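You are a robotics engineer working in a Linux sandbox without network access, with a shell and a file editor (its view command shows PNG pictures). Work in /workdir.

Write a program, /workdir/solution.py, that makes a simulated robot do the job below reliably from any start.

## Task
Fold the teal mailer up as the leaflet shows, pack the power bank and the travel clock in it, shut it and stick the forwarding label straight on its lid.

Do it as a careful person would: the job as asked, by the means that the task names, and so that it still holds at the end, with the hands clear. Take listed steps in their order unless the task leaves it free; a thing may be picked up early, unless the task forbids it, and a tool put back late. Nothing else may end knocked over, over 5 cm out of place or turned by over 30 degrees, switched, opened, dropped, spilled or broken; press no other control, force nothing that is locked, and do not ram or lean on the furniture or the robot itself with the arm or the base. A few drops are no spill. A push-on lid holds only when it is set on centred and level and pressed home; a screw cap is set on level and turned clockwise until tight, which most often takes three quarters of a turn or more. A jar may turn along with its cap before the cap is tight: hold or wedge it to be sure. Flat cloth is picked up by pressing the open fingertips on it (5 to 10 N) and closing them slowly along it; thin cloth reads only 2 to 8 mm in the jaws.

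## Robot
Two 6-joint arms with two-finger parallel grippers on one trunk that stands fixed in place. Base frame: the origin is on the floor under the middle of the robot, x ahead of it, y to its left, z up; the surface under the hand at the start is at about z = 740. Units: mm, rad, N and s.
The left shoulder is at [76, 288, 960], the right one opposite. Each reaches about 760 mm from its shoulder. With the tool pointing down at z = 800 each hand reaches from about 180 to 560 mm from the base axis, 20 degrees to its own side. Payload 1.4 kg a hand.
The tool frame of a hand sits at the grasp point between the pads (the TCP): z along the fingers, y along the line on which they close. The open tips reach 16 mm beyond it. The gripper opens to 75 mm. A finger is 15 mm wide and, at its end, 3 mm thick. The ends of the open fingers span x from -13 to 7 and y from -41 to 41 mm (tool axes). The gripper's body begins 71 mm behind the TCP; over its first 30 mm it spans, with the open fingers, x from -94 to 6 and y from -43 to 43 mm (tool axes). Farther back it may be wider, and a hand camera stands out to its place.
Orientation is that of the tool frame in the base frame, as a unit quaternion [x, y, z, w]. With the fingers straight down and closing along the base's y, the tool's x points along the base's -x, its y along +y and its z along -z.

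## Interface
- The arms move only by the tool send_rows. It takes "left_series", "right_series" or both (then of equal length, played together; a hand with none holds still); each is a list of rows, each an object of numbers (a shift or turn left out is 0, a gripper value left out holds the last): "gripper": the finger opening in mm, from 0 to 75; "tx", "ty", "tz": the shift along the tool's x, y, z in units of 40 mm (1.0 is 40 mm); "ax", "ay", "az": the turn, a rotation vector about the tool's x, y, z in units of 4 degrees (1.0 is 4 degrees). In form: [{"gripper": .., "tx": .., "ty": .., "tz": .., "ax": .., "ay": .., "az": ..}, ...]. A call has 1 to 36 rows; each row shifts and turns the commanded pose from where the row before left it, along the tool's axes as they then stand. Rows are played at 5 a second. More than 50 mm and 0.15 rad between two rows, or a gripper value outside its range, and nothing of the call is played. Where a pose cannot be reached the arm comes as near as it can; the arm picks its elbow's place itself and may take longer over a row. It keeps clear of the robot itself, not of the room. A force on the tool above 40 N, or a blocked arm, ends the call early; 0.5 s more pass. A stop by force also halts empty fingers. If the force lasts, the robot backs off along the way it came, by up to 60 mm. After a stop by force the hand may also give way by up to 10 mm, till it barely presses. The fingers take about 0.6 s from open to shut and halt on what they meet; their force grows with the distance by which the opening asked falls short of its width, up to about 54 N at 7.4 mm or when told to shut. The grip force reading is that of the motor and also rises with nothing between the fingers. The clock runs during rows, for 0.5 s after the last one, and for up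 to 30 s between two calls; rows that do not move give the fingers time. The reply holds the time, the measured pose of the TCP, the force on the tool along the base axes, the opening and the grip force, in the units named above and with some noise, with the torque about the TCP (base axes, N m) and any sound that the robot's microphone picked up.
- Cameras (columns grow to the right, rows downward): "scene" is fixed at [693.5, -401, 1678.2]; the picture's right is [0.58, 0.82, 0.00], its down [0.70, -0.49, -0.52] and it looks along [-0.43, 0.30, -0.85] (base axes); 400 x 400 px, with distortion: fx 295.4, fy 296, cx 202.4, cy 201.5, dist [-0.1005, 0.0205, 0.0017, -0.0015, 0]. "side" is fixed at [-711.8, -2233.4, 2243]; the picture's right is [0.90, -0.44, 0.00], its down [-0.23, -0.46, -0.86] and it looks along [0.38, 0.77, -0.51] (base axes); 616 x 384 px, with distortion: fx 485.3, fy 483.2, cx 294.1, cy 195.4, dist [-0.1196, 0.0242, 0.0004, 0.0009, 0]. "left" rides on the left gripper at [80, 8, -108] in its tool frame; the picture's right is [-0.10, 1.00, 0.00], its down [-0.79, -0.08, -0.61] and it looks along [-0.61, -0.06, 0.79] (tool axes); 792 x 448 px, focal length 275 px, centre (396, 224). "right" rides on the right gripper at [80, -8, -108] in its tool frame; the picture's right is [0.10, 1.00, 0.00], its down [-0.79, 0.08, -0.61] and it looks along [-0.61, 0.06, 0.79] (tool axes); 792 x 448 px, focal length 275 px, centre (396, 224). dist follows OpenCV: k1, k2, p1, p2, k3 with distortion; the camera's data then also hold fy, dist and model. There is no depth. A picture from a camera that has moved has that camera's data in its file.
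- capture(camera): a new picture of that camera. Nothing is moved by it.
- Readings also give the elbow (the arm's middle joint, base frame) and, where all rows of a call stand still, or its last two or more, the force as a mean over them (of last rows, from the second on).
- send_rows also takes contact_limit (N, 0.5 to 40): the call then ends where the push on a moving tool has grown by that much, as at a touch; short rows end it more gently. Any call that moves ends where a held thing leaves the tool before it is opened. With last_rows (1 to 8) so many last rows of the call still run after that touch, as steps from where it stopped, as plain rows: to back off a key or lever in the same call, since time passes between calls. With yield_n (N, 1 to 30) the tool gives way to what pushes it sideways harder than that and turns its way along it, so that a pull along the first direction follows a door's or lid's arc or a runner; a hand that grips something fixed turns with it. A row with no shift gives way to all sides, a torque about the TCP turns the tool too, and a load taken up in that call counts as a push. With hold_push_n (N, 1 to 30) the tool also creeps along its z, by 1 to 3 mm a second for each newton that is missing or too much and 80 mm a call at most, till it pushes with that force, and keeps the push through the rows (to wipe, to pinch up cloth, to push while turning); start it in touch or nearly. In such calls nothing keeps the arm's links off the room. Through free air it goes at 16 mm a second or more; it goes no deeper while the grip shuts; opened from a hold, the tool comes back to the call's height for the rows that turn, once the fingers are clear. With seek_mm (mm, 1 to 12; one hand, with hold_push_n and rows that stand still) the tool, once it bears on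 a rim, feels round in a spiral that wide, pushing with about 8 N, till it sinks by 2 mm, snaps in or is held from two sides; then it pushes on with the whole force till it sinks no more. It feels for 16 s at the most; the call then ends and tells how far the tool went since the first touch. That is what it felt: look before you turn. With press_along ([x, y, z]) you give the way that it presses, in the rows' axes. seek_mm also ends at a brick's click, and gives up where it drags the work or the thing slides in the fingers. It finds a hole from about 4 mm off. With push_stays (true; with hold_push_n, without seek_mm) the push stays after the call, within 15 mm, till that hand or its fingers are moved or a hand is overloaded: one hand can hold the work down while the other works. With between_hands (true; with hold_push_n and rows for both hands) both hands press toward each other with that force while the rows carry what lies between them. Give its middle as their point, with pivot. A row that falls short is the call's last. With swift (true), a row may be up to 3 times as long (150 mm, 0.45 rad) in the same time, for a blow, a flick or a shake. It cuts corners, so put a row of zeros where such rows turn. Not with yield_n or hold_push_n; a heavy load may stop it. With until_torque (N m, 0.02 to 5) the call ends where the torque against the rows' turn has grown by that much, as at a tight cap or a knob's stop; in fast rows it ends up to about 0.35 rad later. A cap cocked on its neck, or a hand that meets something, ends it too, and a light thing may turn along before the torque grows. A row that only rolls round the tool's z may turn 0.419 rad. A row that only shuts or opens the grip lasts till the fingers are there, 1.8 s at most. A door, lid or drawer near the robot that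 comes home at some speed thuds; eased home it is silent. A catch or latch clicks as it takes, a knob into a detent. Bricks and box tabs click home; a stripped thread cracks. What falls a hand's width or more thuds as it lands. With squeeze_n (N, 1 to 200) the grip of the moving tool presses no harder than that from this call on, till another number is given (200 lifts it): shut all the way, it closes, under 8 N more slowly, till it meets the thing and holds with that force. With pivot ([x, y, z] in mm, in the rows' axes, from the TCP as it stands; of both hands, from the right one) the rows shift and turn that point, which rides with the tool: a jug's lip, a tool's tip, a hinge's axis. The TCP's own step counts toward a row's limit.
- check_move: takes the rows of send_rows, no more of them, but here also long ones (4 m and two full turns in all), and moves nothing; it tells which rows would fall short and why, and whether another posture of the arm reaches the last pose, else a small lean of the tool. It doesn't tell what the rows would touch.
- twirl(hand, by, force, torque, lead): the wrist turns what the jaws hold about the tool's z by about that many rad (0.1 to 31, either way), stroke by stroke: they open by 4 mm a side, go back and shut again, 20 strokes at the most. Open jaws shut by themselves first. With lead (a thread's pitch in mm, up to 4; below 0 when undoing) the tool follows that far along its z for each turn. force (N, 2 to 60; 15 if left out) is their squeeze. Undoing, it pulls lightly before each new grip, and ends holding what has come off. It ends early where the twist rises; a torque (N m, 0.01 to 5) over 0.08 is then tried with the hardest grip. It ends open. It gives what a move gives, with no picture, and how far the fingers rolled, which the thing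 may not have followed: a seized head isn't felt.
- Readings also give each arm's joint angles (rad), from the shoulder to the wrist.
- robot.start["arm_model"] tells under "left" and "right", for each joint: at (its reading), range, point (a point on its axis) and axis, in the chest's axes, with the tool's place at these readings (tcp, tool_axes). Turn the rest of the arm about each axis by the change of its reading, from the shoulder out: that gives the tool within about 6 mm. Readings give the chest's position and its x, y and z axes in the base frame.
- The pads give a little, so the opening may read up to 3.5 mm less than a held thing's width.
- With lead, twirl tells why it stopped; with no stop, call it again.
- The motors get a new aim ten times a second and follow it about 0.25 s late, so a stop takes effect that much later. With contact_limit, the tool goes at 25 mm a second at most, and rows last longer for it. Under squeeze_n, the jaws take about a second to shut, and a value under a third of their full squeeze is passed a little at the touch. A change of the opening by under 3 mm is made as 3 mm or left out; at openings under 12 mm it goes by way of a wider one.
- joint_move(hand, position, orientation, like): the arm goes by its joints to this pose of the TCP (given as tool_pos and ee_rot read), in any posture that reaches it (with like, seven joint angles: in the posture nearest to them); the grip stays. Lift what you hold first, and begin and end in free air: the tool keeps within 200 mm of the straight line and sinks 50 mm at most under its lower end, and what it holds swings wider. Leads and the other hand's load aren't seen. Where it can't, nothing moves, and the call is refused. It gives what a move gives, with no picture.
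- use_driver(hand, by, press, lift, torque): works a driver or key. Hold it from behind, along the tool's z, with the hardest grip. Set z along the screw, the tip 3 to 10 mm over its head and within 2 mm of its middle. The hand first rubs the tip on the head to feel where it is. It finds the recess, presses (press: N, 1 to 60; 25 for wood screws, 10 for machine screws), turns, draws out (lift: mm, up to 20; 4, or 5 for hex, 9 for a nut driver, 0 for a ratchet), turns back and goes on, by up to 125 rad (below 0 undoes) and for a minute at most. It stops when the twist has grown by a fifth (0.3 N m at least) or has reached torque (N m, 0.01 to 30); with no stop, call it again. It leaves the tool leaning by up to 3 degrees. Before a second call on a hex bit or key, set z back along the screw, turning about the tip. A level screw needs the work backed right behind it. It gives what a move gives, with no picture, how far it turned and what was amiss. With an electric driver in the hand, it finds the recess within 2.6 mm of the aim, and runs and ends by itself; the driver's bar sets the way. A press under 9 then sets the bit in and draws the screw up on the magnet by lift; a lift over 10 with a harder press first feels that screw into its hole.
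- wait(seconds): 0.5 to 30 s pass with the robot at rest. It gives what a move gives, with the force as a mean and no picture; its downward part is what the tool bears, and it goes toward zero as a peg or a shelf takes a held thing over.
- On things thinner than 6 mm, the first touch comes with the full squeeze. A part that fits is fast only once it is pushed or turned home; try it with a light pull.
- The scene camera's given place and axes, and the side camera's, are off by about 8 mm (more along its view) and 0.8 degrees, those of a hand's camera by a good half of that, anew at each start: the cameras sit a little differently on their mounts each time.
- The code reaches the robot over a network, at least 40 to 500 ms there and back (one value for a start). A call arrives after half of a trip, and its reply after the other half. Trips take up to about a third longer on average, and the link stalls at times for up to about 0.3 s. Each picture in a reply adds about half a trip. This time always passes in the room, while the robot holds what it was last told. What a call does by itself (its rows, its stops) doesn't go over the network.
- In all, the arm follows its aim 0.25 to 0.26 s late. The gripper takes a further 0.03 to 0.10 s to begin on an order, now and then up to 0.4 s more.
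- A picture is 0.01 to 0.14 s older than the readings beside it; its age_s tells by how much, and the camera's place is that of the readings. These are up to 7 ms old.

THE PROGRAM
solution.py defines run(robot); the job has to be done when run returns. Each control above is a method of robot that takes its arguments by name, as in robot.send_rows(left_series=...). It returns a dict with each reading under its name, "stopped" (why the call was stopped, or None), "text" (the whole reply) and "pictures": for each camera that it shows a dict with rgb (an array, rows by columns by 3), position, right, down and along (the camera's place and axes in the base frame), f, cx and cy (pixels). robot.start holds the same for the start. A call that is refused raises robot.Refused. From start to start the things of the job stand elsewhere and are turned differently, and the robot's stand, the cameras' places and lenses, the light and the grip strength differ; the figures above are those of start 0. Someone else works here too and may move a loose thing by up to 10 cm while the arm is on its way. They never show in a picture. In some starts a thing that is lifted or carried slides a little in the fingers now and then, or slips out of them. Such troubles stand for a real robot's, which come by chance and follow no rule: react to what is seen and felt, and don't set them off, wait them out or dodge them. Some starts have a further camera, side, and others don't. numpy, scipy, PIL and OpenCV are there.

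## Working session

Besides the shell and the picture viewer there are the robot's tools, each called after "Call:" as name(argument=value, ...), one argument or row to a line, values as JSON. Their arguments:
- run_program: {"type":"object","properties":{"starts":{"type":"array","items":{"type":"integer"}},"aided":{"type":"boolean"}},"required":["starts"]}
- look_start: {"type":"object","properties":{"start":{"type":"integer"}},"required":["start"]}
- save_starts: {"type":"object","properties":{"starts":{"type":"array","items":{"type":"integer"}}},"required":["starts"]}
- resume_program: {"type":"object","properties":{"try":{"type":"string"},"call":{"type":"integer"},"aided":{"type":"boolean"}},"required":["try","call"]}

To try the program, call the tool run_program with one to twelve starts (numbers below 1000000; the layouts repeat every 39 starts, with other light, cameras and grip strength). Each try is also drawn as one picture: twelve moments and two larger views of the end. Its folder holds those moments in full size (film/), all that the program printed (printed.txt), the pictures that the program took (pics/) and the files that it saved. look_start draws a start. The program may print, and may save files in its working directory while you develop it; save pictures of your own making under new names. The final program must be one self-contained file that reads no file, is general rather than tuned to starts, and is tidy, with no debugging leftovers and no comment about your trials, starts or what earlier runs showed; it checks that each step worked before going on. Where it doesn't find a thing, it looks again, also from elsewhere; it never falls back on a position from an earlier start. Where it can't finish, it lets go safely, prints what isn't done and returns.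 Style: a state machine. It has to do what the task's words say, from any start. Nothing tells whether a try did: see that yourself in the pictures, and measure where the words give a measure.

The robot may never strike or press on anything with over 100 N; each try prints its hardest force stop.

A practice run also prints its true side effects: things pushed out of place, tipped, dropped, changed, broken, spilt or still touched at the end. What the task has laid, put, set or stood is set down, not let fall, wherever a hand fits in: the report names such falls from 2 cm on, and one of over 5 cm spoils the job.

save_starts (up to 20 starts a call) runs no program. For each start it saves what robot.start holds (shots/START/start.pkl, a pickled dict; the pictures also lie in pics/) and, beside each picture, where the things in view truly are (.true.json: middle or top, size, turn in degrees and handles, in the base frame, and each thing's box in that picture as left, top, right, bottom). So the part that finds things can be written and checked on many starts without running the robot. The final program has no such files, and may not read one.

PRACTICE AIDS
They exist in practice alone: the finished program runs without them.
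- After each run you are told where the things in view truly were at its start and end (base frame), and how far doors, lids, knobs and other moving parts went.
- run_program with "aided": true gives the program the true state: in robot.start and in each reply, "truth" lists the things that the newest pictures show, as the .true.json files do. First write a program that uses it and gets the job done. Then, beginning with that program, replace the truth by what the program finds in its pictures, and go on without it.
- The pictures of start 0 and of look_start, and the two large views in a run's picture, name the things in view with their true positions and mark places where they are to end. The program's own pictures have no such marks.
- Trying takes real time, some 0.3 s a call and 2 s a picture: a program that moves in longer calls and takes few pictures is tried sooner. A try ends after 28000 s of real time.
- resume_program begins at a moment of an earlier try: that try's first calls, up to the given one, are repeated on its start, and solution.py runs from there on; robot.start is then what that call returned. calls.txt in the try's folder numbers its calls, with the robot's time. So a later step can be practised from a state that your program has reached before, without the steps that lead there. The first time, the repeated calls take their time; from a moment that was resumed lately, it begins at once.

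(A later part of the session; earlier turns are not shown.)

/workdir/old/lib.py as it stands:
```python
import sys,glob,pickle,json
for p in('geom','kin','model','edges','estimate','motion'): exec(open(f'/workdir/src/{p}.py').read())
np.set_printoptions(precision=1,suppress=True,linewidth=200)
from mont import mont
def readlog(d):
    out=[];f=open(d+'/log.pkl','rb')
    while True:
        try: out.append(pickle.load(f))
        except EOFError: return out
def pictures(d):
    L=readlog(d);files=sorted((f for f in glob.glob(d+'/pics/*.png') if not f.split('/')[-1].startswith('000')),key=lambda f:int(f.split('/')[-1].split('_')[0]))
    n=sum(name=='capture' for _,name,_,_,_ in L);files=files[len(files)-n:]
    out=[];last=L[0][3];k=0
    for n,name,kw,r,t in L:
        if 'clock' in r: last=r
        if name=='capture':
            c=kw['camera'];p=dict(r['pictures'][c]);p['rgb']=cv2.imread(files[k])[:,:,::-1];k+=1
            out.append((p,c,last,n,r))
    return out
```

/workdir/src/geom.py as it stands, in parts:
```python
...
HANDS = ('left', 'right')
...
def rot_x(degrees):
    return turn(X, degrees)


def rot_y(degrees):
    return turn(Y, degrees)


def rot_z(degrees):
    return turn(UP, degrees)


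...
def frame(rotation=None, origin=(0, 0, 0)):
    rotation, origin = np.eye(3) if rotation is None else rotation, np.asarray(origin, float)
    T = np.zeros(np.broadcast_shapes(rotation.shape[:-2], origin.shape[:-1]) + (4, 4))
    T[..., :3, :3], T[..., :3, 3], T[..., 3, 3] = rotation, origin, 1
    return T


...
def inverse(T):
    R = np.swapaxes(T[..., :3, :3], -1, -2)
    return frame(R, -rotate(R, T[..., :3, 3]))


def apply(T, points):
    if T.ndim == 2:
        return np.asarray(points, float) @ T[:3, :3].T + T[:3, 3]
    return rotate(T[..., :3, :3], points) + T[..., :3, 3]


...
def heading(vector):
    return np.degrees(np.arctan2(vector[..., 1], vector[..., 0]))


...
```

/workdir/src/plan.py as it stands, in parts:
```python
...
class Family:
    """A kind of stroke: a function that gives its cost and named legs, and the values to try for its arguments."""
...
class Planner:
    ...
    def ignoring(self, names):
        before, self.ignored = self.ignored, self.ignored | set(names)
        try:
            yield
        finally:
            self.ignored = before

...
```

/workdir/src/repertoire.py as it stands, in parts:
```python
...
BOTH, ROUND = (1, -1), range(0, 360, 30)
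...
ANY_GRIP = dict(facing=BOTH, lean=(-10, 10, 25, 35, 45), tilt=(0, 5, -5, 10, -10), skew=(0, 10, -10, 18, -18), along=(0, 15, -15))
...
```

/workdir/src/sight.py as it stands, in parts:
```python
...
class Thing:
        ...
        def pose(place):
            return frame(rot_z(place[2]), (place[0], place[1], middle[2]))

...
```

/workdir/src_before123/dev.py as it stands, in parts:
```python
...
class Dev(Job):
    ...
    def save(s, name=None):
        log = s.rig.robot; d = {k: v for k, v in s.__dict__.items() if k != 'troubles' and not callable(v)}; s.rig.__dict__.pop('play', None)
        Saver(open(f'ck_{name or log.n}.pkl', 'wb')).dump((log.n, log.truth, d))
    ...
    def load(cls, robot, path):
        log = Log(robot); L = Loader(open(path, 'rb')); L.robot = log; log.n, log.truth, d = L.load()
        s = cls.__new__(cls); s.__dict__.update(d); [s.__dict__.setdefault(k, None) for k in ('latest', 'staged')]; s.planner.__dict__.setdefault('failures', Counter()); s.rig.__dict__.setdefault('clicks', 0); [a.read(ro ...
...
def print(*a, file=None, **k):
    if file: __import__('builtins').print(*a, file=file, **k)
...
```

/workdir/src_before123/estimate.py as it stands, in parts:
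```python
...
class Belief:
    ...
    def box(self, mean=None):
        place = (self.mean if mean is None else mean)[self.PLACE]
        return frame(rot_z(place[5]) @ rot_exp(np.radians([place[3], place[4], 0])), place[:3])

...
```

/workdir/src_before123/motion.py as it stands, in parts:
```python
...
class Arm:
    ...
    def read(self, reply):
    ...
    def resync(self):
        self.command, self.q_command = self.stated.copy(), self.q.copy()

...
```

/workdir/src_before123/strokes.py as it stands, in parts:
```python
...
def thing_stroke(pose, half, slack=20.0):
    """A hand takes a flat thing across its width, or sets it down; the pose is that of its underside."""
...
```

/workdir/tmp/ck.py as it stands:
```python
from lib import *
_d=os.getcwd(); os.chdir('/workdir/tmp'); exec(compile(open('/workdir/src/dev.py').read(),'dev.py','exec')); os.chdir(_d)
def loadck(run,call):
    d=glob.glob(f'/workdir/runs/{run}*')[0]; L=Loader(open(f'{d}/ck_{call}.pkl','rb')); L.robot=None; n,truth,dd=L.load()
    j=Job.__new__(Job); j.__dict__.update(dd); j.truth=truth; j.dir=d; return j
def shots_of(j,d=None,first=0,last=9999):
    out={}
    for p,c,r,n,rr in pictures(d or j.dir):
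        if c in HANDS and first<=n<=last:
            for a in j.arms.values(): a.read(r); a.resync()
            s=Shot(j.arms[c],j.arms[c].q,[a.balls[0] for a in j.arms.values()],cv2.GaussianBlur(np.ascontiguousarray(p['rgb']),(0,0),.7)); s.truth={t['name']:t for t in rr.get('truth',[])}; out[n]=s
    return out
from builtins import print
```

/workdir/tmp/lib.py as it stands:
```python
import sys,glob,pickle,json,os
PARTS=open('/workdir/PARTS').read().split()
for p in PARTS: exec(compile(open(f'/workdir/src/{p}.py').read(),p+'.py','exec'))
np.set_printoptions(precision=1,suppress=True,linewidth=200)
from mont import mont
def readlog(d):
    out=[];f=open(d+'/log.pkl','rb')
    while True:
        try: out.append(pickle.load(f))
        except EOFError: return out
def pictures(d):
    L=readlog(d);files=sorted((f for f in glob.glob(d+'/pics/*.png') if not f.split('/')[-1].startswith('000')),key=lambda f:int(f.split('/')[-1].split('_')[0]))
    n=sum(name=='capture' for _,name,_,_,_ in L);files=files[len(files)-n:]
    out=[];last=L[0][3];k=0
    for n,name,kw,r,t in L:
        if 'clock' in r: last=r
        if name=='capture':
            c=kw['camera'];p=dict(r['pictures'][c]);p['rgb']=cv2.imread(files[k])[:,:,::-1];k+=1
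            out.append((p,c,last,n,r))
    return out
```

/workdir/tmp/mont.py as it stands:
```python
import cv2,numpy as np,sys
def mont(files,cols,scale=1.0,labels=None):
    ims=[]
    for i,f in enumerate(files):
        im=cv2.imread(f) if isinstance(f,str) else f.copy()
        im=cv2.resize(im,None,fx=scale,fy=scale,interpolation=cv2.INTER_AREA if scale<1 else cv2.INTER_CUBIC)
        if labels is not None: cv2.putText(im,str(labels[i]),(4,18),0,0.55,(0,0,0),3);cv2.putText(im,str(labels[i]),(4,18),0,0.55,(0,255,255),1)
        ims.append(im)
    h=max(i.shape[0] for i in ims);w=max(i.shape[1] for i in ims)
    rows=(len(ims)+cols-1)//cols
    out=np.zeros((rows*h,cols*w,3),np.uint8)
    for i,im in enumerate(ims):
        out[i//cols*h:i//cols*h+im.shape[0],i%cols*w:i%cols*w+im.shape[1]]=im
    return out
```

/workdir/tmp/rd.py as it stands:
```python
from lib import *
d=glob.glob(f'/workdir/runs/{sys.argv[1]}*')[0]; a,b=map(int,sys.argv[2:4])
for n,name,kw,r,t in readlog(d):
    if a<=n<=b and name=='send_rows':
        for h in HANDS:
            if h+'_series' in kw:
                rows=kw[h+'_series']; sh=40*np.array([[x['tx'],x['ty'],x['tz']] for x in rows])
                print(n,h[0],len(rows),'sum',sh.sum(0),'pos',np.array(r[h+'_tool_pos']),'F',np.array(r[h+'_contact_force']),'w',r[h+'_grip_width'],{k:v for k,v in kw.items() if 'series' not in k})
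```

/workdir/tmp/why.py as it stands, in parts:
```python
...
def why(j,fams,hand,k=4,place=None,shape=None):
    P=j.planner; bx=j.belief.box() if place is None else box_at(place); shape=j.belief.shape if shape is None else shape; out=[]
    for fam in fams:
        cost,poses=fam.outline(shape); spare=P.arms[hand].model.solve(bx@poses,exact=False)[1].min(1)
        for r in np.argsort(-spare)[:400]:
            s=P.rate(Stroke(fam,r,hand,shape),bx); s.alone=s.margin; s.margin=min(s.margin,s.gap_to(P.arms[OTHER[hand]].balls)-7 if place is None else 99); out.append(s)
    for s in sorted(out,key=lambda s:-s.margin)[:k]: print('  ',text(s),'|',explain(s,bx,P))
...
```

```bash
cd /workdir/tmp; export OMP_NUM_THREADS=1; cat > t76.py <<'E'
from why import *
j=loadck('123_start76',33); it=j.items[0]
take=thing_stroke(inverse(j.belief.box())@it.pose,it.half)
print(it.pose[:3,3],heading(it.pose[:3,0]))
with j.planner.ignoring([it.name]):
    for h in HANDS:
        print(h); why(j,[Family(take,**ANY_GRIP)],h)
        print(h,'more'); why(j,[Family(take,facing=BOTH,lean=(-70,-60,-50,-40,-30,45,55,62,70),tilt=(0,5,-5,10,-10,15,-15),skew=(0,10,-10,18,-18),along=(0,15,-15,28,-28))],h,6)
E
python3 t76.py; cd ..; python3 - <<'E'
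from PIL import Image
a=Image.open('/workdir/runs/123_start76/pics/000_scene.png').resize((800,800)); b=Image.open('/workdir/runs/123_start76/pics/037_right.png')
c=Image.new('RGB',(1592,800)); c.paste(a,(0,0)); c.paste(b,(800,0)); c.save('/workdir/tmp/a.png')
E
```

```text
[ 677.4 -153.9  740. ] 28.938115500008184
left
   l facing=1 lean=45 tilt=5 skew=-10 along=15 m=-66 | -66 other; -65 near spare j2@0; -62 in spare j2@0
   l facing=1 lean=45 tilt=10 skew=0 along=15 m=-67 | -67 other; -61 near spare j2@0; -58 in spare j2@0
   l facing=1 lean=45 tilt=0 skew=-18 along=15 m=-67 | -67 other; -66 near spare j2@0; -63 in spare j2@0
   l facing=1 lean=45 tilt=10 skew=0 along=0 m=-68 | -68 other; -67 near spare j2@0; -64 in spare j2@0
left more
   l facing=1 lean=55 tilt=15 skew=10 along=28 m=-65 | -65 other; -31 near spare j2@0; -30 in spare j2@4
   l facing=1 lean=55 tilt=-10 skew=-18 along=28 m=-66 | -66 other; -34 near spare j2@0; -32 in spare j2@4
   l facing=1 lean=55 tilt=5 skew=0 along=28 m=-66 | -66 other; -33 near spare j2@0; -32 in spare j2@4
   l facing=-1 lean=-40 tilt=-10 skew=-18 along=28 m=-67 | -67 other; -33 near spare j5@0; -33 in spare j5@4
   l facing=1 lean=55 tilt=-5 skew=-10 along=28 m=-67 | -67 other; -33 near spare j2@0; -31 in spare j2@4
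   l facing=-1 lean=-40 tilt=0 skew=-10 along=28 m=-67 | -67 other; -35 near spare j5@0; -34 in spare j5@4
right
   r facing=1 lean=45 tilt=-10 skew=18 along=15 m=-5 | -5 near spare j2@0; -0 in spare j2@0; 14 in room@4 finger1
   r facing=1 lean=45 tilt=-10 skew=18 along=0 m=-6 | -6 near spare j2@0; -1 in spare j2@0; 14 in room@4 finger1
   r facing=1 lean=45 tilt=-10 skew=18 along=-15 m=-6 | -6 near spare j2@0; -2 in spare j2@0; 14 in room@4 finger1
   r facing=1 lean=45 tilt=-5 skew=18 along=15 m=-14 | -14 near spare j2@0; -9 in spare j2@0; 15 in room@4 finger1
right more
   r facing=1 lean=45 tilt=-15 skew=18 along=28 m=4 | 4 near spare j2@0; 9 in spare j1@0; 13 in room@4 finger1
   r facing=1 lean=45 tilt=-15 skew=18 along=15 m=3 | 3 near spare j2@0; 8 in spare j1@0; 13 in room@4 finger1
   r facing=-1 lean=-30 tilt=-15 skew=18 along=28 m=3 | 3 near spare j5@0; 3 in spare j5@0; 7 near urged
   r facing=1 lean=45 tilt=-15 skew=18 along=0 m=3 | 3 near spare j2@0; 7 in spare j1@0; 13 in room@4 finger1
   r facing=-1 lean=-30 tilt=-15 skew=18 along=15 m=2 | 2 near spare j5@0; 2 in spare j5@0; 6 near urged
   r facing=1 lean=45 tilt=-15 skew=18 along=-15 m=2 | 2 near spare j2@0; 6 in spare j1@0; 13 in room@4 finger1
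```

View /workdir/tmp/a.png

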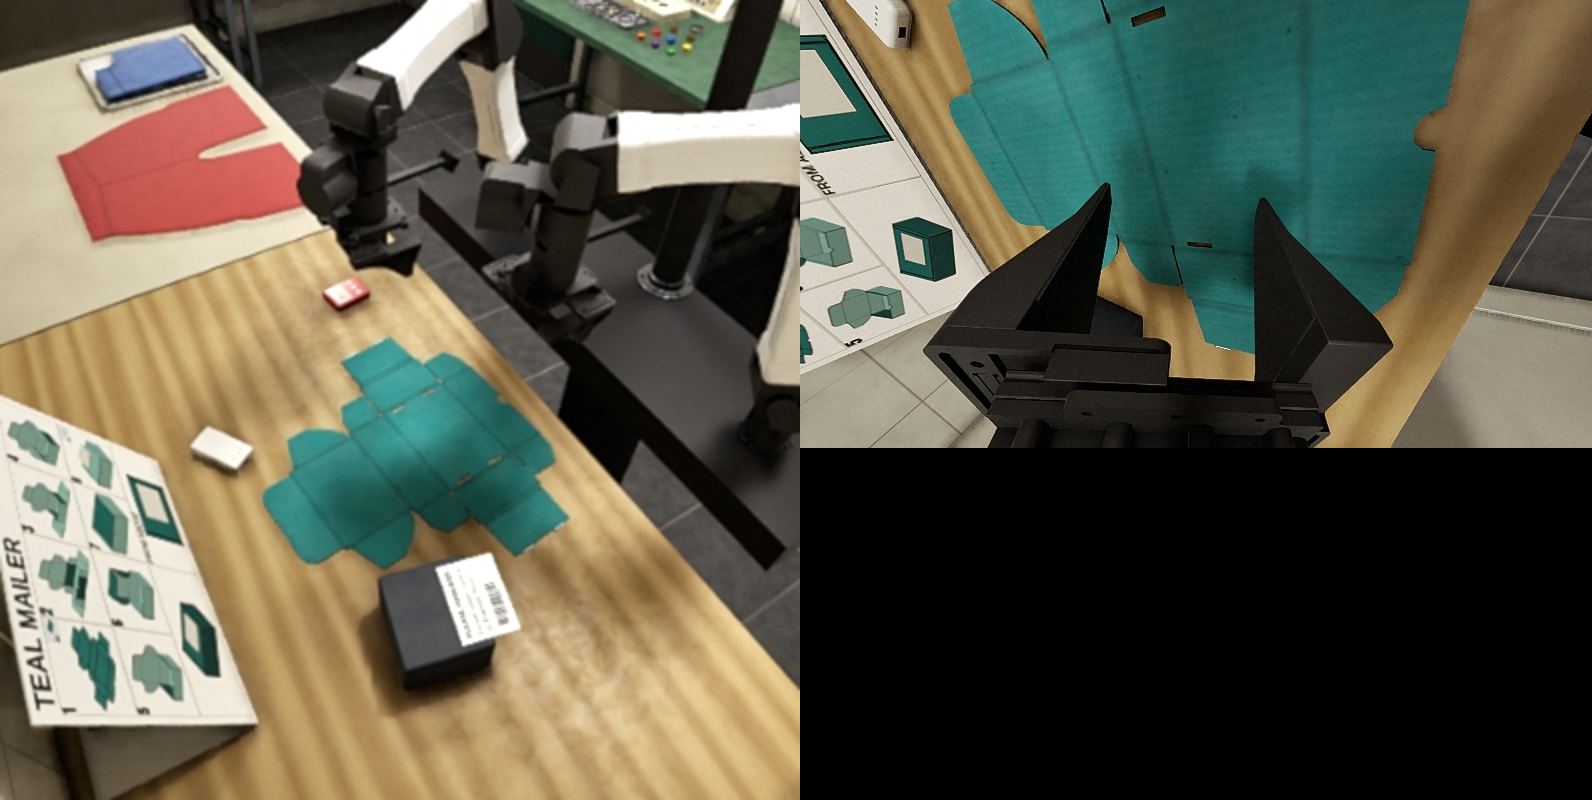

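```bash
cd /workdir/tmp; export OMP_NUM_THREADS=1; cat > t76.py <<'E'
from why import *
j=loadck('123_start76',33); it=j.items[0]
take=thing_stroke(inverse(j.belief.box())@it.pose,it.half)
with j.planner.ignoring([it.name]):
    why(j,[Family(take,facing=BOTH,lean=(-30,-10,35,45,52),tilt=(0,5,-5,10,-10),skew=(0,10,-10,18,-18,27,-27),along=(0,15,-15))],'right',8)
E
python3 t76.py; python3 - <<'E'
import json,glob,numpy as np
for n in range(39):
    f=glob.glob(f'/workdir/shots/{n}/pics/*scene.true.json') or glob.glob(f'/workdir/shots/{n}/*scene*.true.json')
    T={t['name']:t for t in json.load(open(f[0]))} if f else {}
    print(n,[(T[k]['centre'][:2],T[k]['yaw'],round(np.hypot(T[k]['centre'][0]-76,T[k]['centre'][1]+288))) for k in ('power bank','travel clock') if k in T])
E
```

```text
   r facing=1 lean=52 tilt=-10 skew=27 along=15 m=7 | 7 in room@4 palm23; 7 in card@4 lid palm23; 12 near spare j4@0
   r facing=1 lean=52 tilt=-10 skew=27 along=0 m=7 | 7 in room@4 palm23; 7 in card@4 wingR palm23; 11 near spare j2@0
   r facing=1 lean=52 tilt=-10 skew=27 along=-15 m=7 | 7 in room@4 palm23; 7 in card@4 wingR palm23; 10 near spare j2@0
   r facing=1 lean=52 tilt=-5 skew=27 along=15 m=4 | 4 in room@4 palm23; 5 near spare j2@0; 5 in card@4 lid palm23
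   r facing=1 lean=52 tilt=-5 skew=27 along=0 m=4 | 4 near spare j2@0; 4 in room@4 palm23; 5 in card@4 wingR palm23
   r facing=1 lean=52 tilt=-5 skew=27 along=-15 m=4 | 4 near spare j2@0; 4 in room@4 palm23; 5 in card@4 wingR palm23
   r facing=1 lean=45 tilt=-10 skew=27 along=15 m=3 | 3 near spare j2@0; 8 in spare j1@0; 14 in room@4 finger1
   r facing=1 lean=45 tilt=-10 skew=27 along=0 m=2 | 2 near spare j2@0; 7 in spare j1@0; 14 in room@4 finger1Traceback (most recent call last):
  File "<stdin>", line 4, in <module>
TypeError: string indices must be integers, not 'str'
```

```bash
cd /workdir; grep -hE "XX" runs/12[0-3]_start*/dev.txt | sed -E 's/^[0-9]+ XX //' | sed -E 's/:[0-9]+//g; s/ \(the readings.*measured one//' | cut -c1-150 | sort | uniq -c | sort -rn | head -40; for r in 123_start71 123_start61; do echo $r; grep -n -B12 -A3 -E "XX.*missed" runs/$r/dev.txt | cut -c1-200 | head -40; done
```

```text
      6 there is no place with room for the next fold fold_front stage site station
      6 a move ended early: stopped in row 2 (right hand): the force on the tool passed its limit at 40 N roll_sides roll seat leg leg move play
      6 a move ended early: stopped in row 2 (left hand): the force on the tool passed its limit at 40 N roll_sides roll seat leg leg move play
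      5 there is no place with room for the next fold fold_back stage site station
      3 something is in the way of the right hand fold_ears poke stage carry carry take take arrive settle
      3 something is in the way of the right hand fold_back bite approach arrive settle
      3 a move ended early: stopped in row 8 (right hand): the force on the tool passed its limit at 40 N raise_ear stage site pick grasp grasp draw_out move 
      2 the right hand has no room for its stroke raise_ear stage site pick grasp grasp draw_out choose choose
      2 the right fingers missed their hold fold_back bite shut_on
      2 something is in the way of the right hand fold_ears poke stage carry carry take take approach arrive settle
      2 cannot make out how the wingL stands curl_wings short measure
      1 the tabs did not click home roll_sides roll seat
      1 the power bank is out of reach raise_ear stage site pick grasp grasp
      1 the power bank is not in the fingers raise_ear stage site set_aside set_down check_load
      1 the mailer will not go to its place raise_ear stage
      1 the left fingers missed their hold roll_sides roll seat shut_on
      1 the left fingers missed their hold curl_wings stage take take shut_on
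      1 no camera can get a view survey view
      1 a move fell short recover let_go back_off move play
      1 a move ended early: stopped in row 9 (right hand): the force on the tool passed its limit at 40 N raise_ear stage site pick grasp grasp draw_out move 
      1 a move ended early: stopped in row 7 (right hand): the force on the tool passed its limit at 40 N pack pick leg leg move play
      1 a move ended early: stopped in row 5 (right hand): the force on the tool passed its limit at 66 N fold_back bite approach arrive leg leg move play
      1 a move ended early: stopped in row 4 (right hand): the force on the tool passed its limit at 73 N fold_back bite approach arrive leg leg move play
      1 a move ended early: stopped in row 33 (right hand): the arm was blocked; the commanded pose is now the measured one recover let_go stand_back go_home 
      1 a move ended early: stopped in row 2 (right hand): the arm was blocked; the commanded pose is now the measured one fold_back swing press press move pl
      1 a move ended early: stopped in row 1 (left hand): the force on the tool passed its limit at 40 N roll_sides roll seat leg leg move play
123_start71
60-131   look l 284 0.95 [433.5 -37.5 239.9] d[  7. -14.  -2.] f=42 feL=14
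61-132  stroke r side=1 lean=40 along=-25 m=7
62-134   look r 112 0.95 [431.1 -35.6 239.8] d[  5. -12.  -2.] f=41 feL=14
63-146   look r 138 0.96 [427.6 -33.4 240. ] d[  4. -14.  -2.] f=90? feR=-20?(-26) feL=-20?(-25)
64-146 == FOLD_FRONT cpu 30 clock 364
65-148   look r 373 0.94 [427.7 -33.7 240.1] d[  4. -15.  -2.] f=92 feR=-26 feL=-25
66-148 == FOLD_BACK cpu 30 clock 369
67-148  take l side=-1 lean=15 along=40 m=16
68-151   look l 161 0.96 [427.9 -35.4 239.9] d[  4. -16.  -2.] f=92 feR=-26 feL=-25
69-164  carry [427.7 -33.7 240.1] [ 460.   10. -123.] [ 459.8   12.7 -122.5]
70-165  stroke r side=-1 lean=-26 along=100 slope=50 middle=0 last=-25 m=6
71-171   look r 269 0.94 [ 458.9   13.8 -122.4] d[  8. -19.  -2.] TILT 5 t[20.1 -4.5  0.3] f=83 feR=-26 feL=-25
72:177 XX the right fingers missed their hold fold_back:2505 bite:2459 shut_on:2167
73-178   spy at trouble [451.0, 46.0, 760.0] -118.0 6 f=84 feL=-25 feR=-26 
74-178 == RECOVER cpu 33 clock 421
75-193   look l 418 0.97 [ 454.5   31.1 -120.8] d[  5. -16.  -3.] f=84 feR=-26 feL=-26
123_start61
91-187   look l 146 0.98 [373.7 -74.2 216.5] d[-4.  7.  1.] f=40 feL=21?
92-188  stroke r side=1 lean=20 along=-50 m=8
93-190   look r 130 0.89 [374.3 -72.8 215.8] d[-4.  8.  1.] f=43 feL=19
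94-205   look r 117 0.96 [373. -68. 216.] d[-6.  8.  1.] f=90? feR=-20?(-30) feL=-20?(-30)
95-205 == FOLD_FRONT cpu 42 clock 536
96-207   look r 194 0.72 [373.3 -68.  216.3] d[-6.  8.  1.] f=90 feR=-20?(-30) feL=-20?(-30)
97-207 == FOLD_BACK cpu 42 clock 542
98-207  take l side=-1 lean=15 along=-40 m=15
99-210   look l 222 0.83 [374.6 -68.7 216.3] d[-4.  7.  1.] f=92 feR=-30 feL=-29
100-222  carry [373.3 -68.  216.3] [ 340.  -95. -123.] [ 340.4  -94.6 -123. ]
101-223  stroke r side=-1 lean=-32 along=100 slope=50 middle=0 last=-25 m=-1
102-229   look r 229 0.92 [ 338.8  -95.  -122.8] d[-2.  3.  1.] TILT 5 t[22.9 -4.5  0.1] f=83 feR=-30 feL=-29
103:235 XX the right fingers missed their hold fold_back:2505 bite:2459 shut_on:2167
104-236   spy at trouble [341.0, -95.0, 765.0] -124.0 6 f=84 feL=-30 
105-236 == RECOVER cpu 48 clock 602
106-251   look l 383 0.96 [ 333.6  -87.2 -121.9] d[-5. 10.  1.] f=83 feR=-30 feL=-31
```

```bash
cd /workdir; for r in 123_start71:165:178 123_start61:223:236 123_start60:0:0; do IFS=: read a b c <<<$r; [ $b = 0 ] || (cd tmp; python3 rd.py $a $b $c); done; grep -B3 -A0 -hE "TILT [4-7] t\[" runs/12[13]_start*/dev.txt | grep -E "stroke|TILT" | cut -c1-140 | head -60
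```

```text
165 l 5 sum [ 13.8 -21.8  12.6] pos [388.2  35.1 794.1] F [ 1.  -3.6  9.7] w 2.5 {}
166 l 7 sum [-22.9  16.3 -61.4] pos [387.4  35.1 819.2] F [-0.9  0.1 -3.2] w 2.5 {}
167 l 3 sum [-3.6  1.3 -4.9] pos [387.1  34.5 824.3] F [ 0.1  0.6 -3.3] w 2.5 {}
168 l 3 sum [-0.9 10.1 -1.2] pos [392.   30.6 827.8] F [ 1.4 -1.2 -2.1] w 2.5 {}
169 l 3 sum [ 12.3 -26.6  28.5] pos [385.7  36.7 820.5] F [ 0.3 -0.1  1.4] w 2.5 {}
170 r 21 sum [-231.6  114.3  188.4] pos [ 462.9 -157.2  819. ] F [-6.1 -0.5  2.1] w 53.6 {}
172 r 5 sum [-13.4  -9.6  32.5] pos [ 468.7 -141.7  784.9] F [-6.6  0.1  1.7] w 53.6 {}
173 r 3 sum [-1.4  4.5 -1.7] pos [ 474.6 -139.6  790.1] F [-6.3 -0.8  1.4] w 53.6 {}
174 r 3 sum [ 2.1  5.9 -9.1] pos [ 470.5 -140.   787.4] F [ 7.6 -1.1 -2.8] w 53.6 {}
175 r 3 sum [-0.9  0.9 -0.9] pos [ 471.6 -140.2  787.8] F [ 7.8 -0.9 -3.5] w 53.6 {}
176 r 7 sum [-15.8 -11.7  43.4] pos [ 483.  -126.5  775.6] F [-9.2 -2.9  7.9] w 53.3 {}
177 r 5 sum [ 10.1  36.7 -31.3] pos [ 484.5 -118.6  789. ] F [ 6.4 -1.  -2.2] w 0.0 {}
223 l 5 sum [ 16.8 -16.5  13.5] pos [311.8 -41.6 800.1] F [ 0.9 -4.3  9. ] w 2.5 {}
224 l 7 sum [-24.   25.3 -61.5] pos [312.8 -39.  829.4] F [-0.2 -1.1 -3. ] w 2.5 {}
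225 l 3 sum [-4.9 -6.4  3.9] pos [311.6 -41.5 832.8] F [ 3.8 -2.9 -1.8] w 2.5 {}
226 l 3 sum [0.2 0.  1.1] pos [311.6 -41.5 832.8] F [ 3.3 -3.7 -0.8] w 2.5 {}
227 l 3 sum [0.2 0.  1.1] pos [311.  -40.9 830.8] F [ 3.1 -3.5 -1.1] w 2.5 {}
228 r 18 sum [-143.    14.1  129. ] pos [ 340.1 -284.8  819.6] F [-2.6  2.4  1.4] w 53.5 {}
230 r 5 sum [-13.9  -3.   28.5] pos [ 348.2 -272.9  788.7] F [-4.1  1.   2.1] w 53.5 {}
231 r 3 sum [ -0.5  11.1 -11.8] pos [ 350.1 -272.6  793.2] F [ 0.1  0.2 -1.7] w 53.5 {}
232 r 3 sum [-6.  -5.4  0.8] pos [ 352.  -273.5  793.2] F [ 0.3 -0.6 -1.6] w 53.5 {}
233 r 3 sum [ 6.  -3.1  4.3] pos [ 348.7 -272.1  789.6] F [ 4.1 -2.1 -2.8] w 53.5 {}
234 r 7 sum [-20.3  -2.8  36.7] pos [ 357.4 -262.2  784.7] F [-6.8 -3.9 12.7] w 53.5 {}
235 r 4 sum [ 13.   24.2 -23.1] pos [ 363.8 -251.9  786.9] F [ 2.2 -0.4 -1.2] w 0.0 {}
161  stroke r side=-1 lean=-26 along=100 slope=50 middle=0 last=-25 m=4
166   look r 258 0.94 [ 461.     8.7 -123.3] d[-1.  7.  1.] TILT 6 t[26.6 -5.5  0.6] f=84 feR=-21 feL=-22
156  stroke r side=-1 lean=-26 along=100 slope=50 middle=0 last=-25 m=5
162   look r 254 0.93 [ 458.3   10.  -122.7] d[-9. -7. -1.] TILT 5 t[22.3 -4.7  0.1] f=86 feR=-20?(-25) feL=-22
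174  stroke r side=-1 lean=-26 along=100 slope=50 middle=0 last=-25 m=3
180   look r 233 0.93 [ 458.1   10.6 -123.3] d[ 4. -3. -0.] TILT 6 t[24.9 -5.  -0. ] f=83 feR=-29 feL=-28
174  stroke r side=-1 lean=-26 along=100 slope=50 middle=0 last=-25 m=5
180   look r 249 0.95 [ 399.8   11.6 -111.8] d[-10.   4.   0.] TILT 5 t[23.3 -4.7  0.4] f=84 feR=-27 feL=-24
147  stroke r side=-1 lean=-26 along=100 slope=50 middle=0 last=-25 m=3
153   look r 243 0.93 [ 459.3    9.9 -123.2] d[  8. -12.  -1.] TILT 5 t[24.8 -4.7  0.1] f=83 feR=-20?(-29) feL=-28
192  stroke r side=-1 lean=-26 along=100 slope=50 middle=0 last=-25 m=5
196   look r 249 0.94 [ 457.5    7.8 -123.5] d[-3.  2.  1.] TILT 5 t[23.8 -5.2  0.1] f=83 feR=-28 feL=-27
179  stroke r side=-1 lean=-26 along=100 slope=50 middle=0 last=-25 m=4
185   look r 238 0.93 [ 459.    16.1 -122.8] d[-8. -3. -1.] TILT 5 t[21.4 -4.1  0.1] f=84 feR=-30 feL=-27
163  stroke r side=-1 lean=-26 along=100 slope=50 middle=0 last=-25 m=4
167   look r 232 0.95 [ 458.9   10.1 -123.2] d[3. 8. 2.] TILT 6 t[26.2 -5.4 -0.2] f=83 feR=-28 feL=-28
161  stroke r side=-1 lean=-26 along=100 slope=50 middle=0 last=-25 m=4
167   look r 237 0.95 [ 433.   -59.6 -122.9] d[ 7. -5. -1.] TILT 5 t[24.7 -4.6 -0.1] f=83 feR=-25 feL=-26
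204  stroke r side=-1 lean=-26 along=100 slope=50 middle=0 last=-25 m=0
210   look r 246 0.94 [338.1  11.7 -99.9] d[ 9. -7. -1.] TILT 5 t[22.4 -4.8  0. ] f=83 feR=-33(-29) feL=-31
138  stroke r side=-1 lean=-26 along=100 slope=50 middle=0 last=-25 m=3
143   look r 238 0.94 [ 457.1    9.4 -123.3] d[-1.  0.  1.] TILT 6 t[24.1 -4.9 -0.1] f=84 feR=-24 feL=-24
175  stroke r side=-1 lean=-26 along=100 slope=50 middle=0 last=-25 m=4
181   look r 237 0.93 [ 403.4  -97.7 -111. ] d[-10. -25.  -3.] TILT 6 t[26.4 -5.1 -0.6] f=83 feR=-29 feL=-27
216  stroke r side=-1 lean=-26 along=100 slope=50 middle=0 last=-25 m=3
222   look r 235 0.93 [ 401.4  -97.7 -111.1] d[-11. -24.  -3.] TILT 5 t[23.9 -5.2 -0.2] f=83 feR=-28 feL=-28
254  stroke r side=-1 lean=-26 along=100 slope=50 middle=0 last=-25 m=2
260   look r 243 0.96 [ 397.8  -93.2 -110.8] d[ -8. -24.  -3.] TILT 5 t[22.6 -5.1  0. ] f=84 feR=-29 feL=-28
290  stroke r side=-1 lean=-26 along=100 slope=50 middle=0 last=-25 m=2
296   look r 244 0.94 [ 392.3  -87.7 -110.2] d[ -8. -24.  -3.] TILT 5 t[21.8 -4.5  0.3] f=84 feR=-29 feL=-28
326  stroke r side=-1 lean=-26 along=100 slope=50 middle=0 last=-25 m=3
330   look r 234 0.92 [ 387.2  -85.8 -110. ] d[ -9. -23.  -3.] TILT 6 t[26.3 -5.1  0. ] f=83 feR=-28 feL=-28
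163  stroke r side=-1 lean=-26 along=100 slope=50 middle=0 last=-25 m=5
167   look r 265 0.94 [ 430.9 -127.2 -122.8] d[-12. -26.  -4.] TILT 5 t[26.9 -5.4  0.1] f=85 feR=-25 feL=-23
194  stroke r side=-1 lean=-26 along=100 slope=50 middle=0 last=-25 m=1
198   look r 242 0.92 [ 426.   -61.5 -123.5] d[-8.  4.  0.] TILT 5 t[25.5 -4.8 -0.1] f=83 feR=-32 feL=-31
174  stroke r side=-1 lean=-26 along=100 slope=50 middle=0 last=-25 m=6
180   look r 249 0.91 [ 400.2  -27.1 -111.2] d[ -5. -11.  -1.] TILT 6 t[27.  -5.6  0.2] f=87(83) feR=-21 feL=-20
168  stroke r side=-1 lean=-26 along=100 slope=50 middle=0 last=-25 m=3
174   look r 233 0.94 [340.9  13.2 -98.5] d[ 5.  1. -1.] TILT 5 t[22.  -4.5  0.1] f=83 feR=-28 feL=-28
223  stroke r side=-1 lean=-32 along=100 slope=50 middle=0 last=-25 m=-1
229   look r 229 0.92 [ 338.8  -95.  -122.8] d[-2.  3.  1.] TILT 5 t[22.9 -4.5  0.1] f=83 feR=-30 feL=-29
169  stroke r side=-1 lean=-26 along=100 slope=50 middle=0 last=-25 m=5
175   look r 246 0.94 [ 398.2  -24.7 -123.4] d[-3.  3.  2.] TILT 5 t[24.  -4.6  0.1] f=86 feR=-25 feL=-22
139  stroke r side=-1 lean=-26 along=100 slope=50 middle=0 last=-25 m=4
143   look r 251 0.92 [ 461.     7.6 -123.2] d[19. -1.  1.] TILT 6 t[27.7 -5.3  0. ] f=82 feR=-30 feL=-29
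182  stroke r side=-1 lean=-26 along=100 slope=50 middle=0 last=-25 m=2
186   look r 247 0.94 [ 457.3   10.  -123.3] d[  0. -10.  -1.] TILT 6 t[25.8 -5.3 -0.2] f=84 feR=-20?(-27) feL=-26
197  stroke r side=-1 lean=-26 along=100 slope=50 middle=0 last=-25 m=2
203   look r 246 0.95 [342.3 -19.7 -98.9] d[-5. -2.  0.] TILT 6 t[23.7 -4.6  0.3] f=84 feR=-34(-30) feL=-31
165  stroke r side=-1 lean=-26 along=100 slope=50 middle=0 last=-25 m=6
171   look r 269 0.94 [ 458.9   13.8 -122.4] d[  8. -19.  -2.] TILT 5 t[20.1 -4.5  0.3] f=83 feR=-26 feL=-25
205  stroke r side=-1 lean=-26 along=100 slope=50 middle=0 last=-25 m=6
209   look r 251 0.95 [ 459.9   26.5 -120.3] d[  6. -18.  -2.] TILT 6 t[25.4 -5.1 -0.3] f=82 feR=-26? feL=-25
```

```bash
cd /workdir; cat pics.py | head -30; grep -n capture runs/123_start71/calls.txt | sed -n 28,42p | cut -c1-100; ls runs/123_start71/pics | tr '\n' ' ' | cut -c1-900
```

```text
import sys,glob,cv2
sys.path.insert(0,'/workdir/tmp')
from mont import mont
import argparse
a=argparse.ArgumentParser();a.add_argument('-d',default='');a.add_argument('-c',default='');a.add_argument('-n',type=int,default=6);a.add_argument('-s',type=float,default=0.8);a.add_argument('-k',type=int,default=2);a.add_argument('-f',default='');a.add_argument('--crop',default='');a.add_argument('--film',action='store_true')
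a=a.parse_args()
d=sorted(glob.glob('/workdir/runs/'+a.d+'*'))[-1]
fs=sorted(glob.glob(d+('/film/*.png' if a.film else '/pics/*'+a.c+'*.png')),key=lambda f:(len(f.split('/')[-1].split('_')[0]),f))
if a.f: fs=[f for f in fs if f.split('/')[-1].split('_')[0].lstrip('0') in a.f.split(',')]
else: fs=fs[-a.n:]
ims=[cv2.imread(f) for f in fs]
if a.crop: x0,y0,x1,y1=map(int,a.crop.split(','));ims=[i[y0:y1,x0:x1] for i in ims]
cv2.imwrite('/workdir/tmp/a.png',mont(ims,a.k,a.s,[f.split('/')[-1][:-4] for f in fs]));print(d,[f.split('/')[-1] for f in fs])
95:95 238.4 s capture
98:98 243.6 s capture
102:102 251.8 s capture
105:105 260.2 s capture
110:110 270.8 s capture
124:124 297.9 s capture
127:127 310.9 s capture
131:131 319.1 s capture
134:134 333.9 s capture
146:146 363.7 s capture
148:148 369.3 s capture
151:151 382.5 s capture
171:171 412.2 s capture
178:178 421.1 s capture
186:186 443.8 s capture
000_left.json 000_left.png 000_right.json 000_right.png 000_scene.json 000_scene.png 000_side.json 000_side.png 002_left.json 002_left.png 003_right.json 003_right.png 006_left.json 006_left.png 007_right.json 007_right.png 009_left.json 009_left.png 010_right.json 010_right.png 015_left.json 015_left.png 018_left.json 018_left.png 021_left.json 021_left.png 024_left.json 024_left.png 027_left.json 027_left.png 031_right.json 031_right.png 034_right.json 034_right.png 038_right.json 038_right.png 042_right.json 042_right.png 046_right.json 046_right.png 049_right.json 049_right.png 052_right.json 052_right.png 065_right.json 065_right.png 069_right.json 069_right.png 083_left.json 083_left.png 088_left.json 088_left.png 092_left.json 092_left.png 096_left.json 096_left.png 100_left.json 100_left.png 112_left.json 112_left.png 116_left.json 116_left.png 121_left.json 121_left.png 124_left
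```

```bash
cd /workdir/tmp; export OMP_NUM_THREADS=1; cat > s3.py <<'E'
from ck import *
import re
for d in sorted(glob.glob('/workdir/runs/12[13]_start*')):
    L={n:(name,kw,r) for n,name,kw,r,t in readlog(d)}
    cks=sorted(int(f.split('_')[-1][:-4]) for f in glob.glob(d+'/ck_*.pkl'))
    txt=open(d+'/dev.txt').read()
    for m in re.finditer(r'(\d+)  stroke r side=-1 lean=(-\d+) along=100.*\n(\d+)   look r \d+ \S+ \[\s*(\S+)\s+(\S+)\s+(\S+?)\s*\].*TILT \d t\[\s*(\S+)\s+(\S+)\s+(\S+?)\s*\]',txt):
        n=int(m[3]); k=n+1
        while k in L and not any(row.get('gripper')==0 for row in L[k][1].get('right_series',[])): k+=1
        if k-n>8 or k not in L: continue
        j=loadck(d.split('/')[-1],max(c for c in cks if c<=n)); a=j.arms['right']
        x,y,yaw,z,rx,ry=map(float,m.groups()[3:]); out=[]
        B=frame(rot_z(yaw)@rot_x(rx)@rot_y(ry),(x,y,741.4+z))
        for c in (k-2,k-1):
            a.read(L[c][2]); a.resync(); T=a.tool
            tips=apply(T,np.array([(-4,27,16),(-4,-27,16),(4,27,16),(4,-27,16)])); lo=tips[tips[:,2].argmin()]
            out+= [f'{apply(inverse(B),lo)} z{lo[2]-740:.0f}']
        print(d.split('/')[-1],m[2],f'tilt {rx} z {z}',*out,'F',L[k-1][2]['right_contact_force'],'w',L[k][2]['right_grip_width'])
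E
python3 s3.py; grep -n "back_ear" ../src/model.py
```

```text
121_start127 -26 tilt -5.5 z 26.6 [146.9 101.3   6.7] z23 [131.3 105.6  -9.3] z7 F [-9.0, -1.0, 4.8] w 1.8
121_start40 -26 tilt -4.7 z 22.3 [147.8  98.6   4.6] z20 [129.4 102.7  -9.9] z5 F [-8.8, -3.3, 6.7] w 1.8
121_start52 -26 tilt -5.0 z 24.9 [145.4  97.8   6.2] z24 [129.3 100.5  -8.8] z9 F [-8.2, -2.0, 7.4] w 1.8
121_start54 -26 tilt -4.7 z 23.3 [145.9  97.7   5.5] z21 [129.9 100.5  -8.7] z7 F [-7.9, -2.7, 7.3] w 1.9
121_start55 -26 tilt -4.7 z 24.8 [147.   97.2   3.4] z21 [130.4 101.   -9.7] z8 F [-7.7, -2.4, 6.9] w 1.9
121_start58 -26 tilt -5.2 z 23.8 [148.6 101.4   6.3] z22 [131.7 100.3 -10.8] z5 F [-8.1, -2.2, 6.7] w 2.0
121_start59 -26 tilt -4.1 z 21.4 [144.4  99.5   7.2] z23 [125.9 100.8  -9.4] z6 F [-9.5, -2.6, 8.8] w 1.6
121_start80 -26 tilt -5.4 z 26.2 [148.7  98.    5.3] z24 [130.9 101.3 -10.4] z8 F [-8.4, -1.4, 7.2] w 1.8
121_start83 -26 tilt -4.6 z 24.7 [147.4 100.9   5.7] z24 [130.4 100.5 -10.6] z8 F [-8.0, -1.5, 6.5] w 1.9
121_start85 -26 tilt -4.8 z 22.4 [145.5 100.9   5.8] z21 [131.2  98.8  -7.8] z8 F [-7.0, -4.3, 9.4] w 1.8
121_start87 -26 tilt -4.9 z 24.1 [147.4  99.2   6.3] z24 [128.2 100.4 -10.1] z7 F [-9.9, -0.8, 8.2] w 2.0
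123_start129 -26 tilt -5.4 z 26.9 [145.5 100.4   5.8] z24 [129.8 102.1  -9.4] z9 F [-7.2, -1.4, 6.6] w 1.9
123_start43 -26 tilt -4.8 z 25.5 [149.  100.4   6. ] z25 [130.5 102.2 -11.4] z7 F [-7.0, -1.2, 6.7] w 1.7
123_start56 -26 tilt -5.6 z 27.0 [147.5 101.5   6.6] z25 [133.1 103.3  -9.4] z8 F [-6.1, -3.4, 7.1] w 1.9
123_start60 -26 tilt -4.5 z 22.0 [147.5  97.3   2.1] z18 [133.6  99.1  -9.1] z6 F [-8.4, -4.9, 7.3] w 1.8
123_start61 -32 tilt -4.5 z 22.9 [148.5  97.5   3.7] z20 [136.5  97.8  -0.2] z16 F [-6.8, -3.9, 12.7] w 0.0
123_start62 -26 tilt -4.6 z 24.0 [147.2  99.2   5.5] z23 [129.9 100.1  -9.9] z7 F [-7.5, -1.7, 8.6] w 2.0
123_start63 -26 tilt -5.3 z 27.7 [149.3  97.9   1.8] z22 [133.5 101.3  -8.7] z11 F [-9.4, -3.3, 7.0] w 1.8
123_start65 -26 tilt -5.3 z 25.8 [147.5  99.7   5.1] z24 [128.8 100.3 -11.3] z7 F [-8.5, -2.0, 7.1] w 1.8
123_start68 -26 tilt -4.6 z 23.7 [146.8  99.4   3.6] z20 [130.8  98.5  -9.1] z7 F [-8.5, -3.3, 6.6] w 2.0
123_start71 -26 tilt -4.5 z 20.1 [147.   98.6   5.1] z18 [129.9 102.1  -7. ] z6 F [-9.2, -2.9, 7.9] w 0.0
123_start71 -26 tilt -5.1 z 25.4 [148.1  99.7   7.2] z26 [129.5 101.7 -11.4] z7 F [-8.2, -1.6, 4.4] w 1.8
47:                ('back_ear', 'back', EAR_X, ear),
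```

```bash
cd /workdir; sed -n 1,100p src/model.py; python3 pics.py -d 123_start71 -f 171,209 -k 2 -s 1.0
```

```text
# ---------------------------------------------------------------- the mailer's shape
#
# Box frame: origin in the middle of the floor panel, in the card's middle plane; x along the long side
# (+x is the side named R), +y toward the lid, z up. Outlines are given as they lie in the flat blank.

FLOOR_X, FLOOR_Y = 88.2, 56.5
WALL = 63.0
EAR_X, WING_X = 85.0, 77.0
SIGN = {'R': 1, 'L': -1}
TOP_X, INNER_X, INNER_END = 151.2, 158.2, 217.0
LID_Y, TUCK_Y, TUCK_END, FRONT_END = 119.5, 229.0, 286.0, 117.3


def box_at(places):
    """The box frame for places (x, y, yaw) on the table."""
    x, y, yaw = np.moveaxis(np.asarray(places, float), -1, 0)
    return frame(rot_z(yaw), vectors(x, y, TABLE_Z + CARD / 2))


def arc(x, y, radius, start, end, count):
    return [(x + radius * np.cos(a), y + radius * np.sin(a)) for a in np.radians(np.linspace(start, end, count))]


def mirrored(half):
    return half + [(-x, y) for x, y in half[::-1]]


def blank_panels():
    """name: (parent, point on the crease, crease axis, outline)."""
    panels = {
        'floor': (None, (0, 0), (1, 0), mirrored([(FLOOR_X, -FLOOR_Y), (FLOOR_X, FLOOR_Y)])),
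        'front': ('floor', (0, -FLOOR_Y), (-1, 0),
                  mirrored(arc(0, -FRONT_END, 10.5, 67, 0, 3) + [(EAR_X, -FRONT_END), (EAR_X, -FLOOR_Y)])),
        'back': ('floor', (0, FLOOR_Y), (1, 0), mirrored([(EAR_X, FLOOR_Y), (EAR_X, LID_Y)])),
        'lid': ('back', (0, LID_Y), (1, 0), mirrored([(WING_X, LID_Y), (WING_X, TUCK_Y)])),
        'tuck': ('lid', (0, TUCK_Y), (1, 0), mirrored([(72, TUCK_Y)] + arc(50, TUCK_END - 22, 22, 0, 90, 5))),
    }
    ear = [(EAR_X, 59.5), (133, 59.5), (135.6, 62), (135.6, 100.3), (112, 113.9), (EAR_X, 116)]
    wing = [(WING_X, 122.5), (88, 124), (102, 132), (118.5, 149.5), (130, 168), (130, 203), (WING_X, 222)]
    for side, s in (('R', 1), ('L', -1)):
        def sided(points):
            return [(s * x, y) for x, y in points]
        for name, parent, crease, outline in (
                ('front_ear', 'front', EAR_X, [(x, -y) for x, y in ear]),
                ('back_ear', 'back', EAR_X, ear),
                ('wing', 'lid', WING_X, wing),
                ('outer', 'floor', FLOOR_X, [(FLOOR_X, -57), (TOP_X, -57), (TOP_X, 57), (FLOOR_X, 57)]),
                ('top', 'outer' + side, TOP_X, [(TOP_X, -53.2), (INNER_X, -53.2), (INNER_X, 53.2), (TOP_X, 53.2)]),
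                ('inner', 'top' + side, INNER_X, [(INNER_X, -53.2), (INNER_END, -50), (INNER_END, 50), (INNER_X, 53.2)])):
            panels[name + side] = (parent, (s * crease, 0), (0, -s), sided(outline))
    return panels


class Blank:
    """Panels and creases of the mailer. A shape is an array of crease angles in degrees, one a panel."""

    def __init__(self):
        panels = blank_panels()
        self.names = list(panels)
        self.index = {name: i for i, name in enumerate(self.names)}
        self.parent = [self.index.get(p[0], -1) for p in panels.values()]
        self.pivot = np.array([(*p[1], 0) for p in panels.values()], float)
        self.axis = np.array([(*p[2], 0) for p in panels.values()], float)
        self.outlines = [self.anticlockwise(np.array(p[3], float)) for p in panels.values()]
        self.count = len(self.names)
        self.carries = np.eye(self.count, dtype=bool)
        for i in range(1, self.count):
            self.carries[:, i] |= self.carries[:, self.parent[i]]
        self.chart = np.full((960, 960), -1, np.int8)
        for i, outline in enumerate(self.outlines):
            cv2.fillPoly(self.chart, [np.round(self.to_chart(outline) * 16).astype(np.int32)], i, shift=4)
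        self.distances = np.array([self.distance_map(outline) for outline in self.outlines])
        self.sample_edges()

    @staticmethod
    def anticlockwise(outline):
        following = np.roll(outline, -1, 0)
        area = (outline[:, 0] * following[:, 1] - outline[:, 1] * following[:, 0]).sum()
        return outline if area > 0 else outline[::-1]

    @staticmethod
    def distance_map(outline):
        image = np.ones((700, 700), np.uint8)
        cv2.fillPoly(image, [np.round((outline + (350, 280)) * 16).astype(np.int32)], 0, shift=4)
        return np.minimum(cv2.distanceTransform(image, cv2.DIST_L2, 5) + 0.5, 255).astype(np.uint8)

    @staticmethod
    def to_chart(points):
        return (points + (240, 160)) * 2

    def panel_at(self, points):
        """The panel that holds each point of the flat blank, or -1."""
        cell = np.clip(np.round(self.to_chart(points)), 0, 959).astype(int)
        return self.chart[cell[..., 1], cell[..., 0]]

    def sample_edges(self, spacing=4.0):
        points, along, owner = [], [], []
        for i, outline in enumerate(self.outlines):Traceback (most recent call last):
  File "/workdir/pics.py", line 13, in <module>
    cv2.imwrite('/workdir/tmp/a.png',mont(ims,a.k,a.s,[f.split('/')[-1][:-4] for f in fs]));print(d,[f.split('/')[-1] for f in fs])
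                                     ~~~~^^^^^^^^^^^^^^^^^^^^^^^^^^^^^^^^^^^^^^^^^^^^^^^^^
  File "/workdir/tmp/mont.py", line 9, in mont
    h=max(i.shape[0] for i in ims);w=max(i.shape[1] for i in ims)
ValueError: max() iterable argument is empty
```

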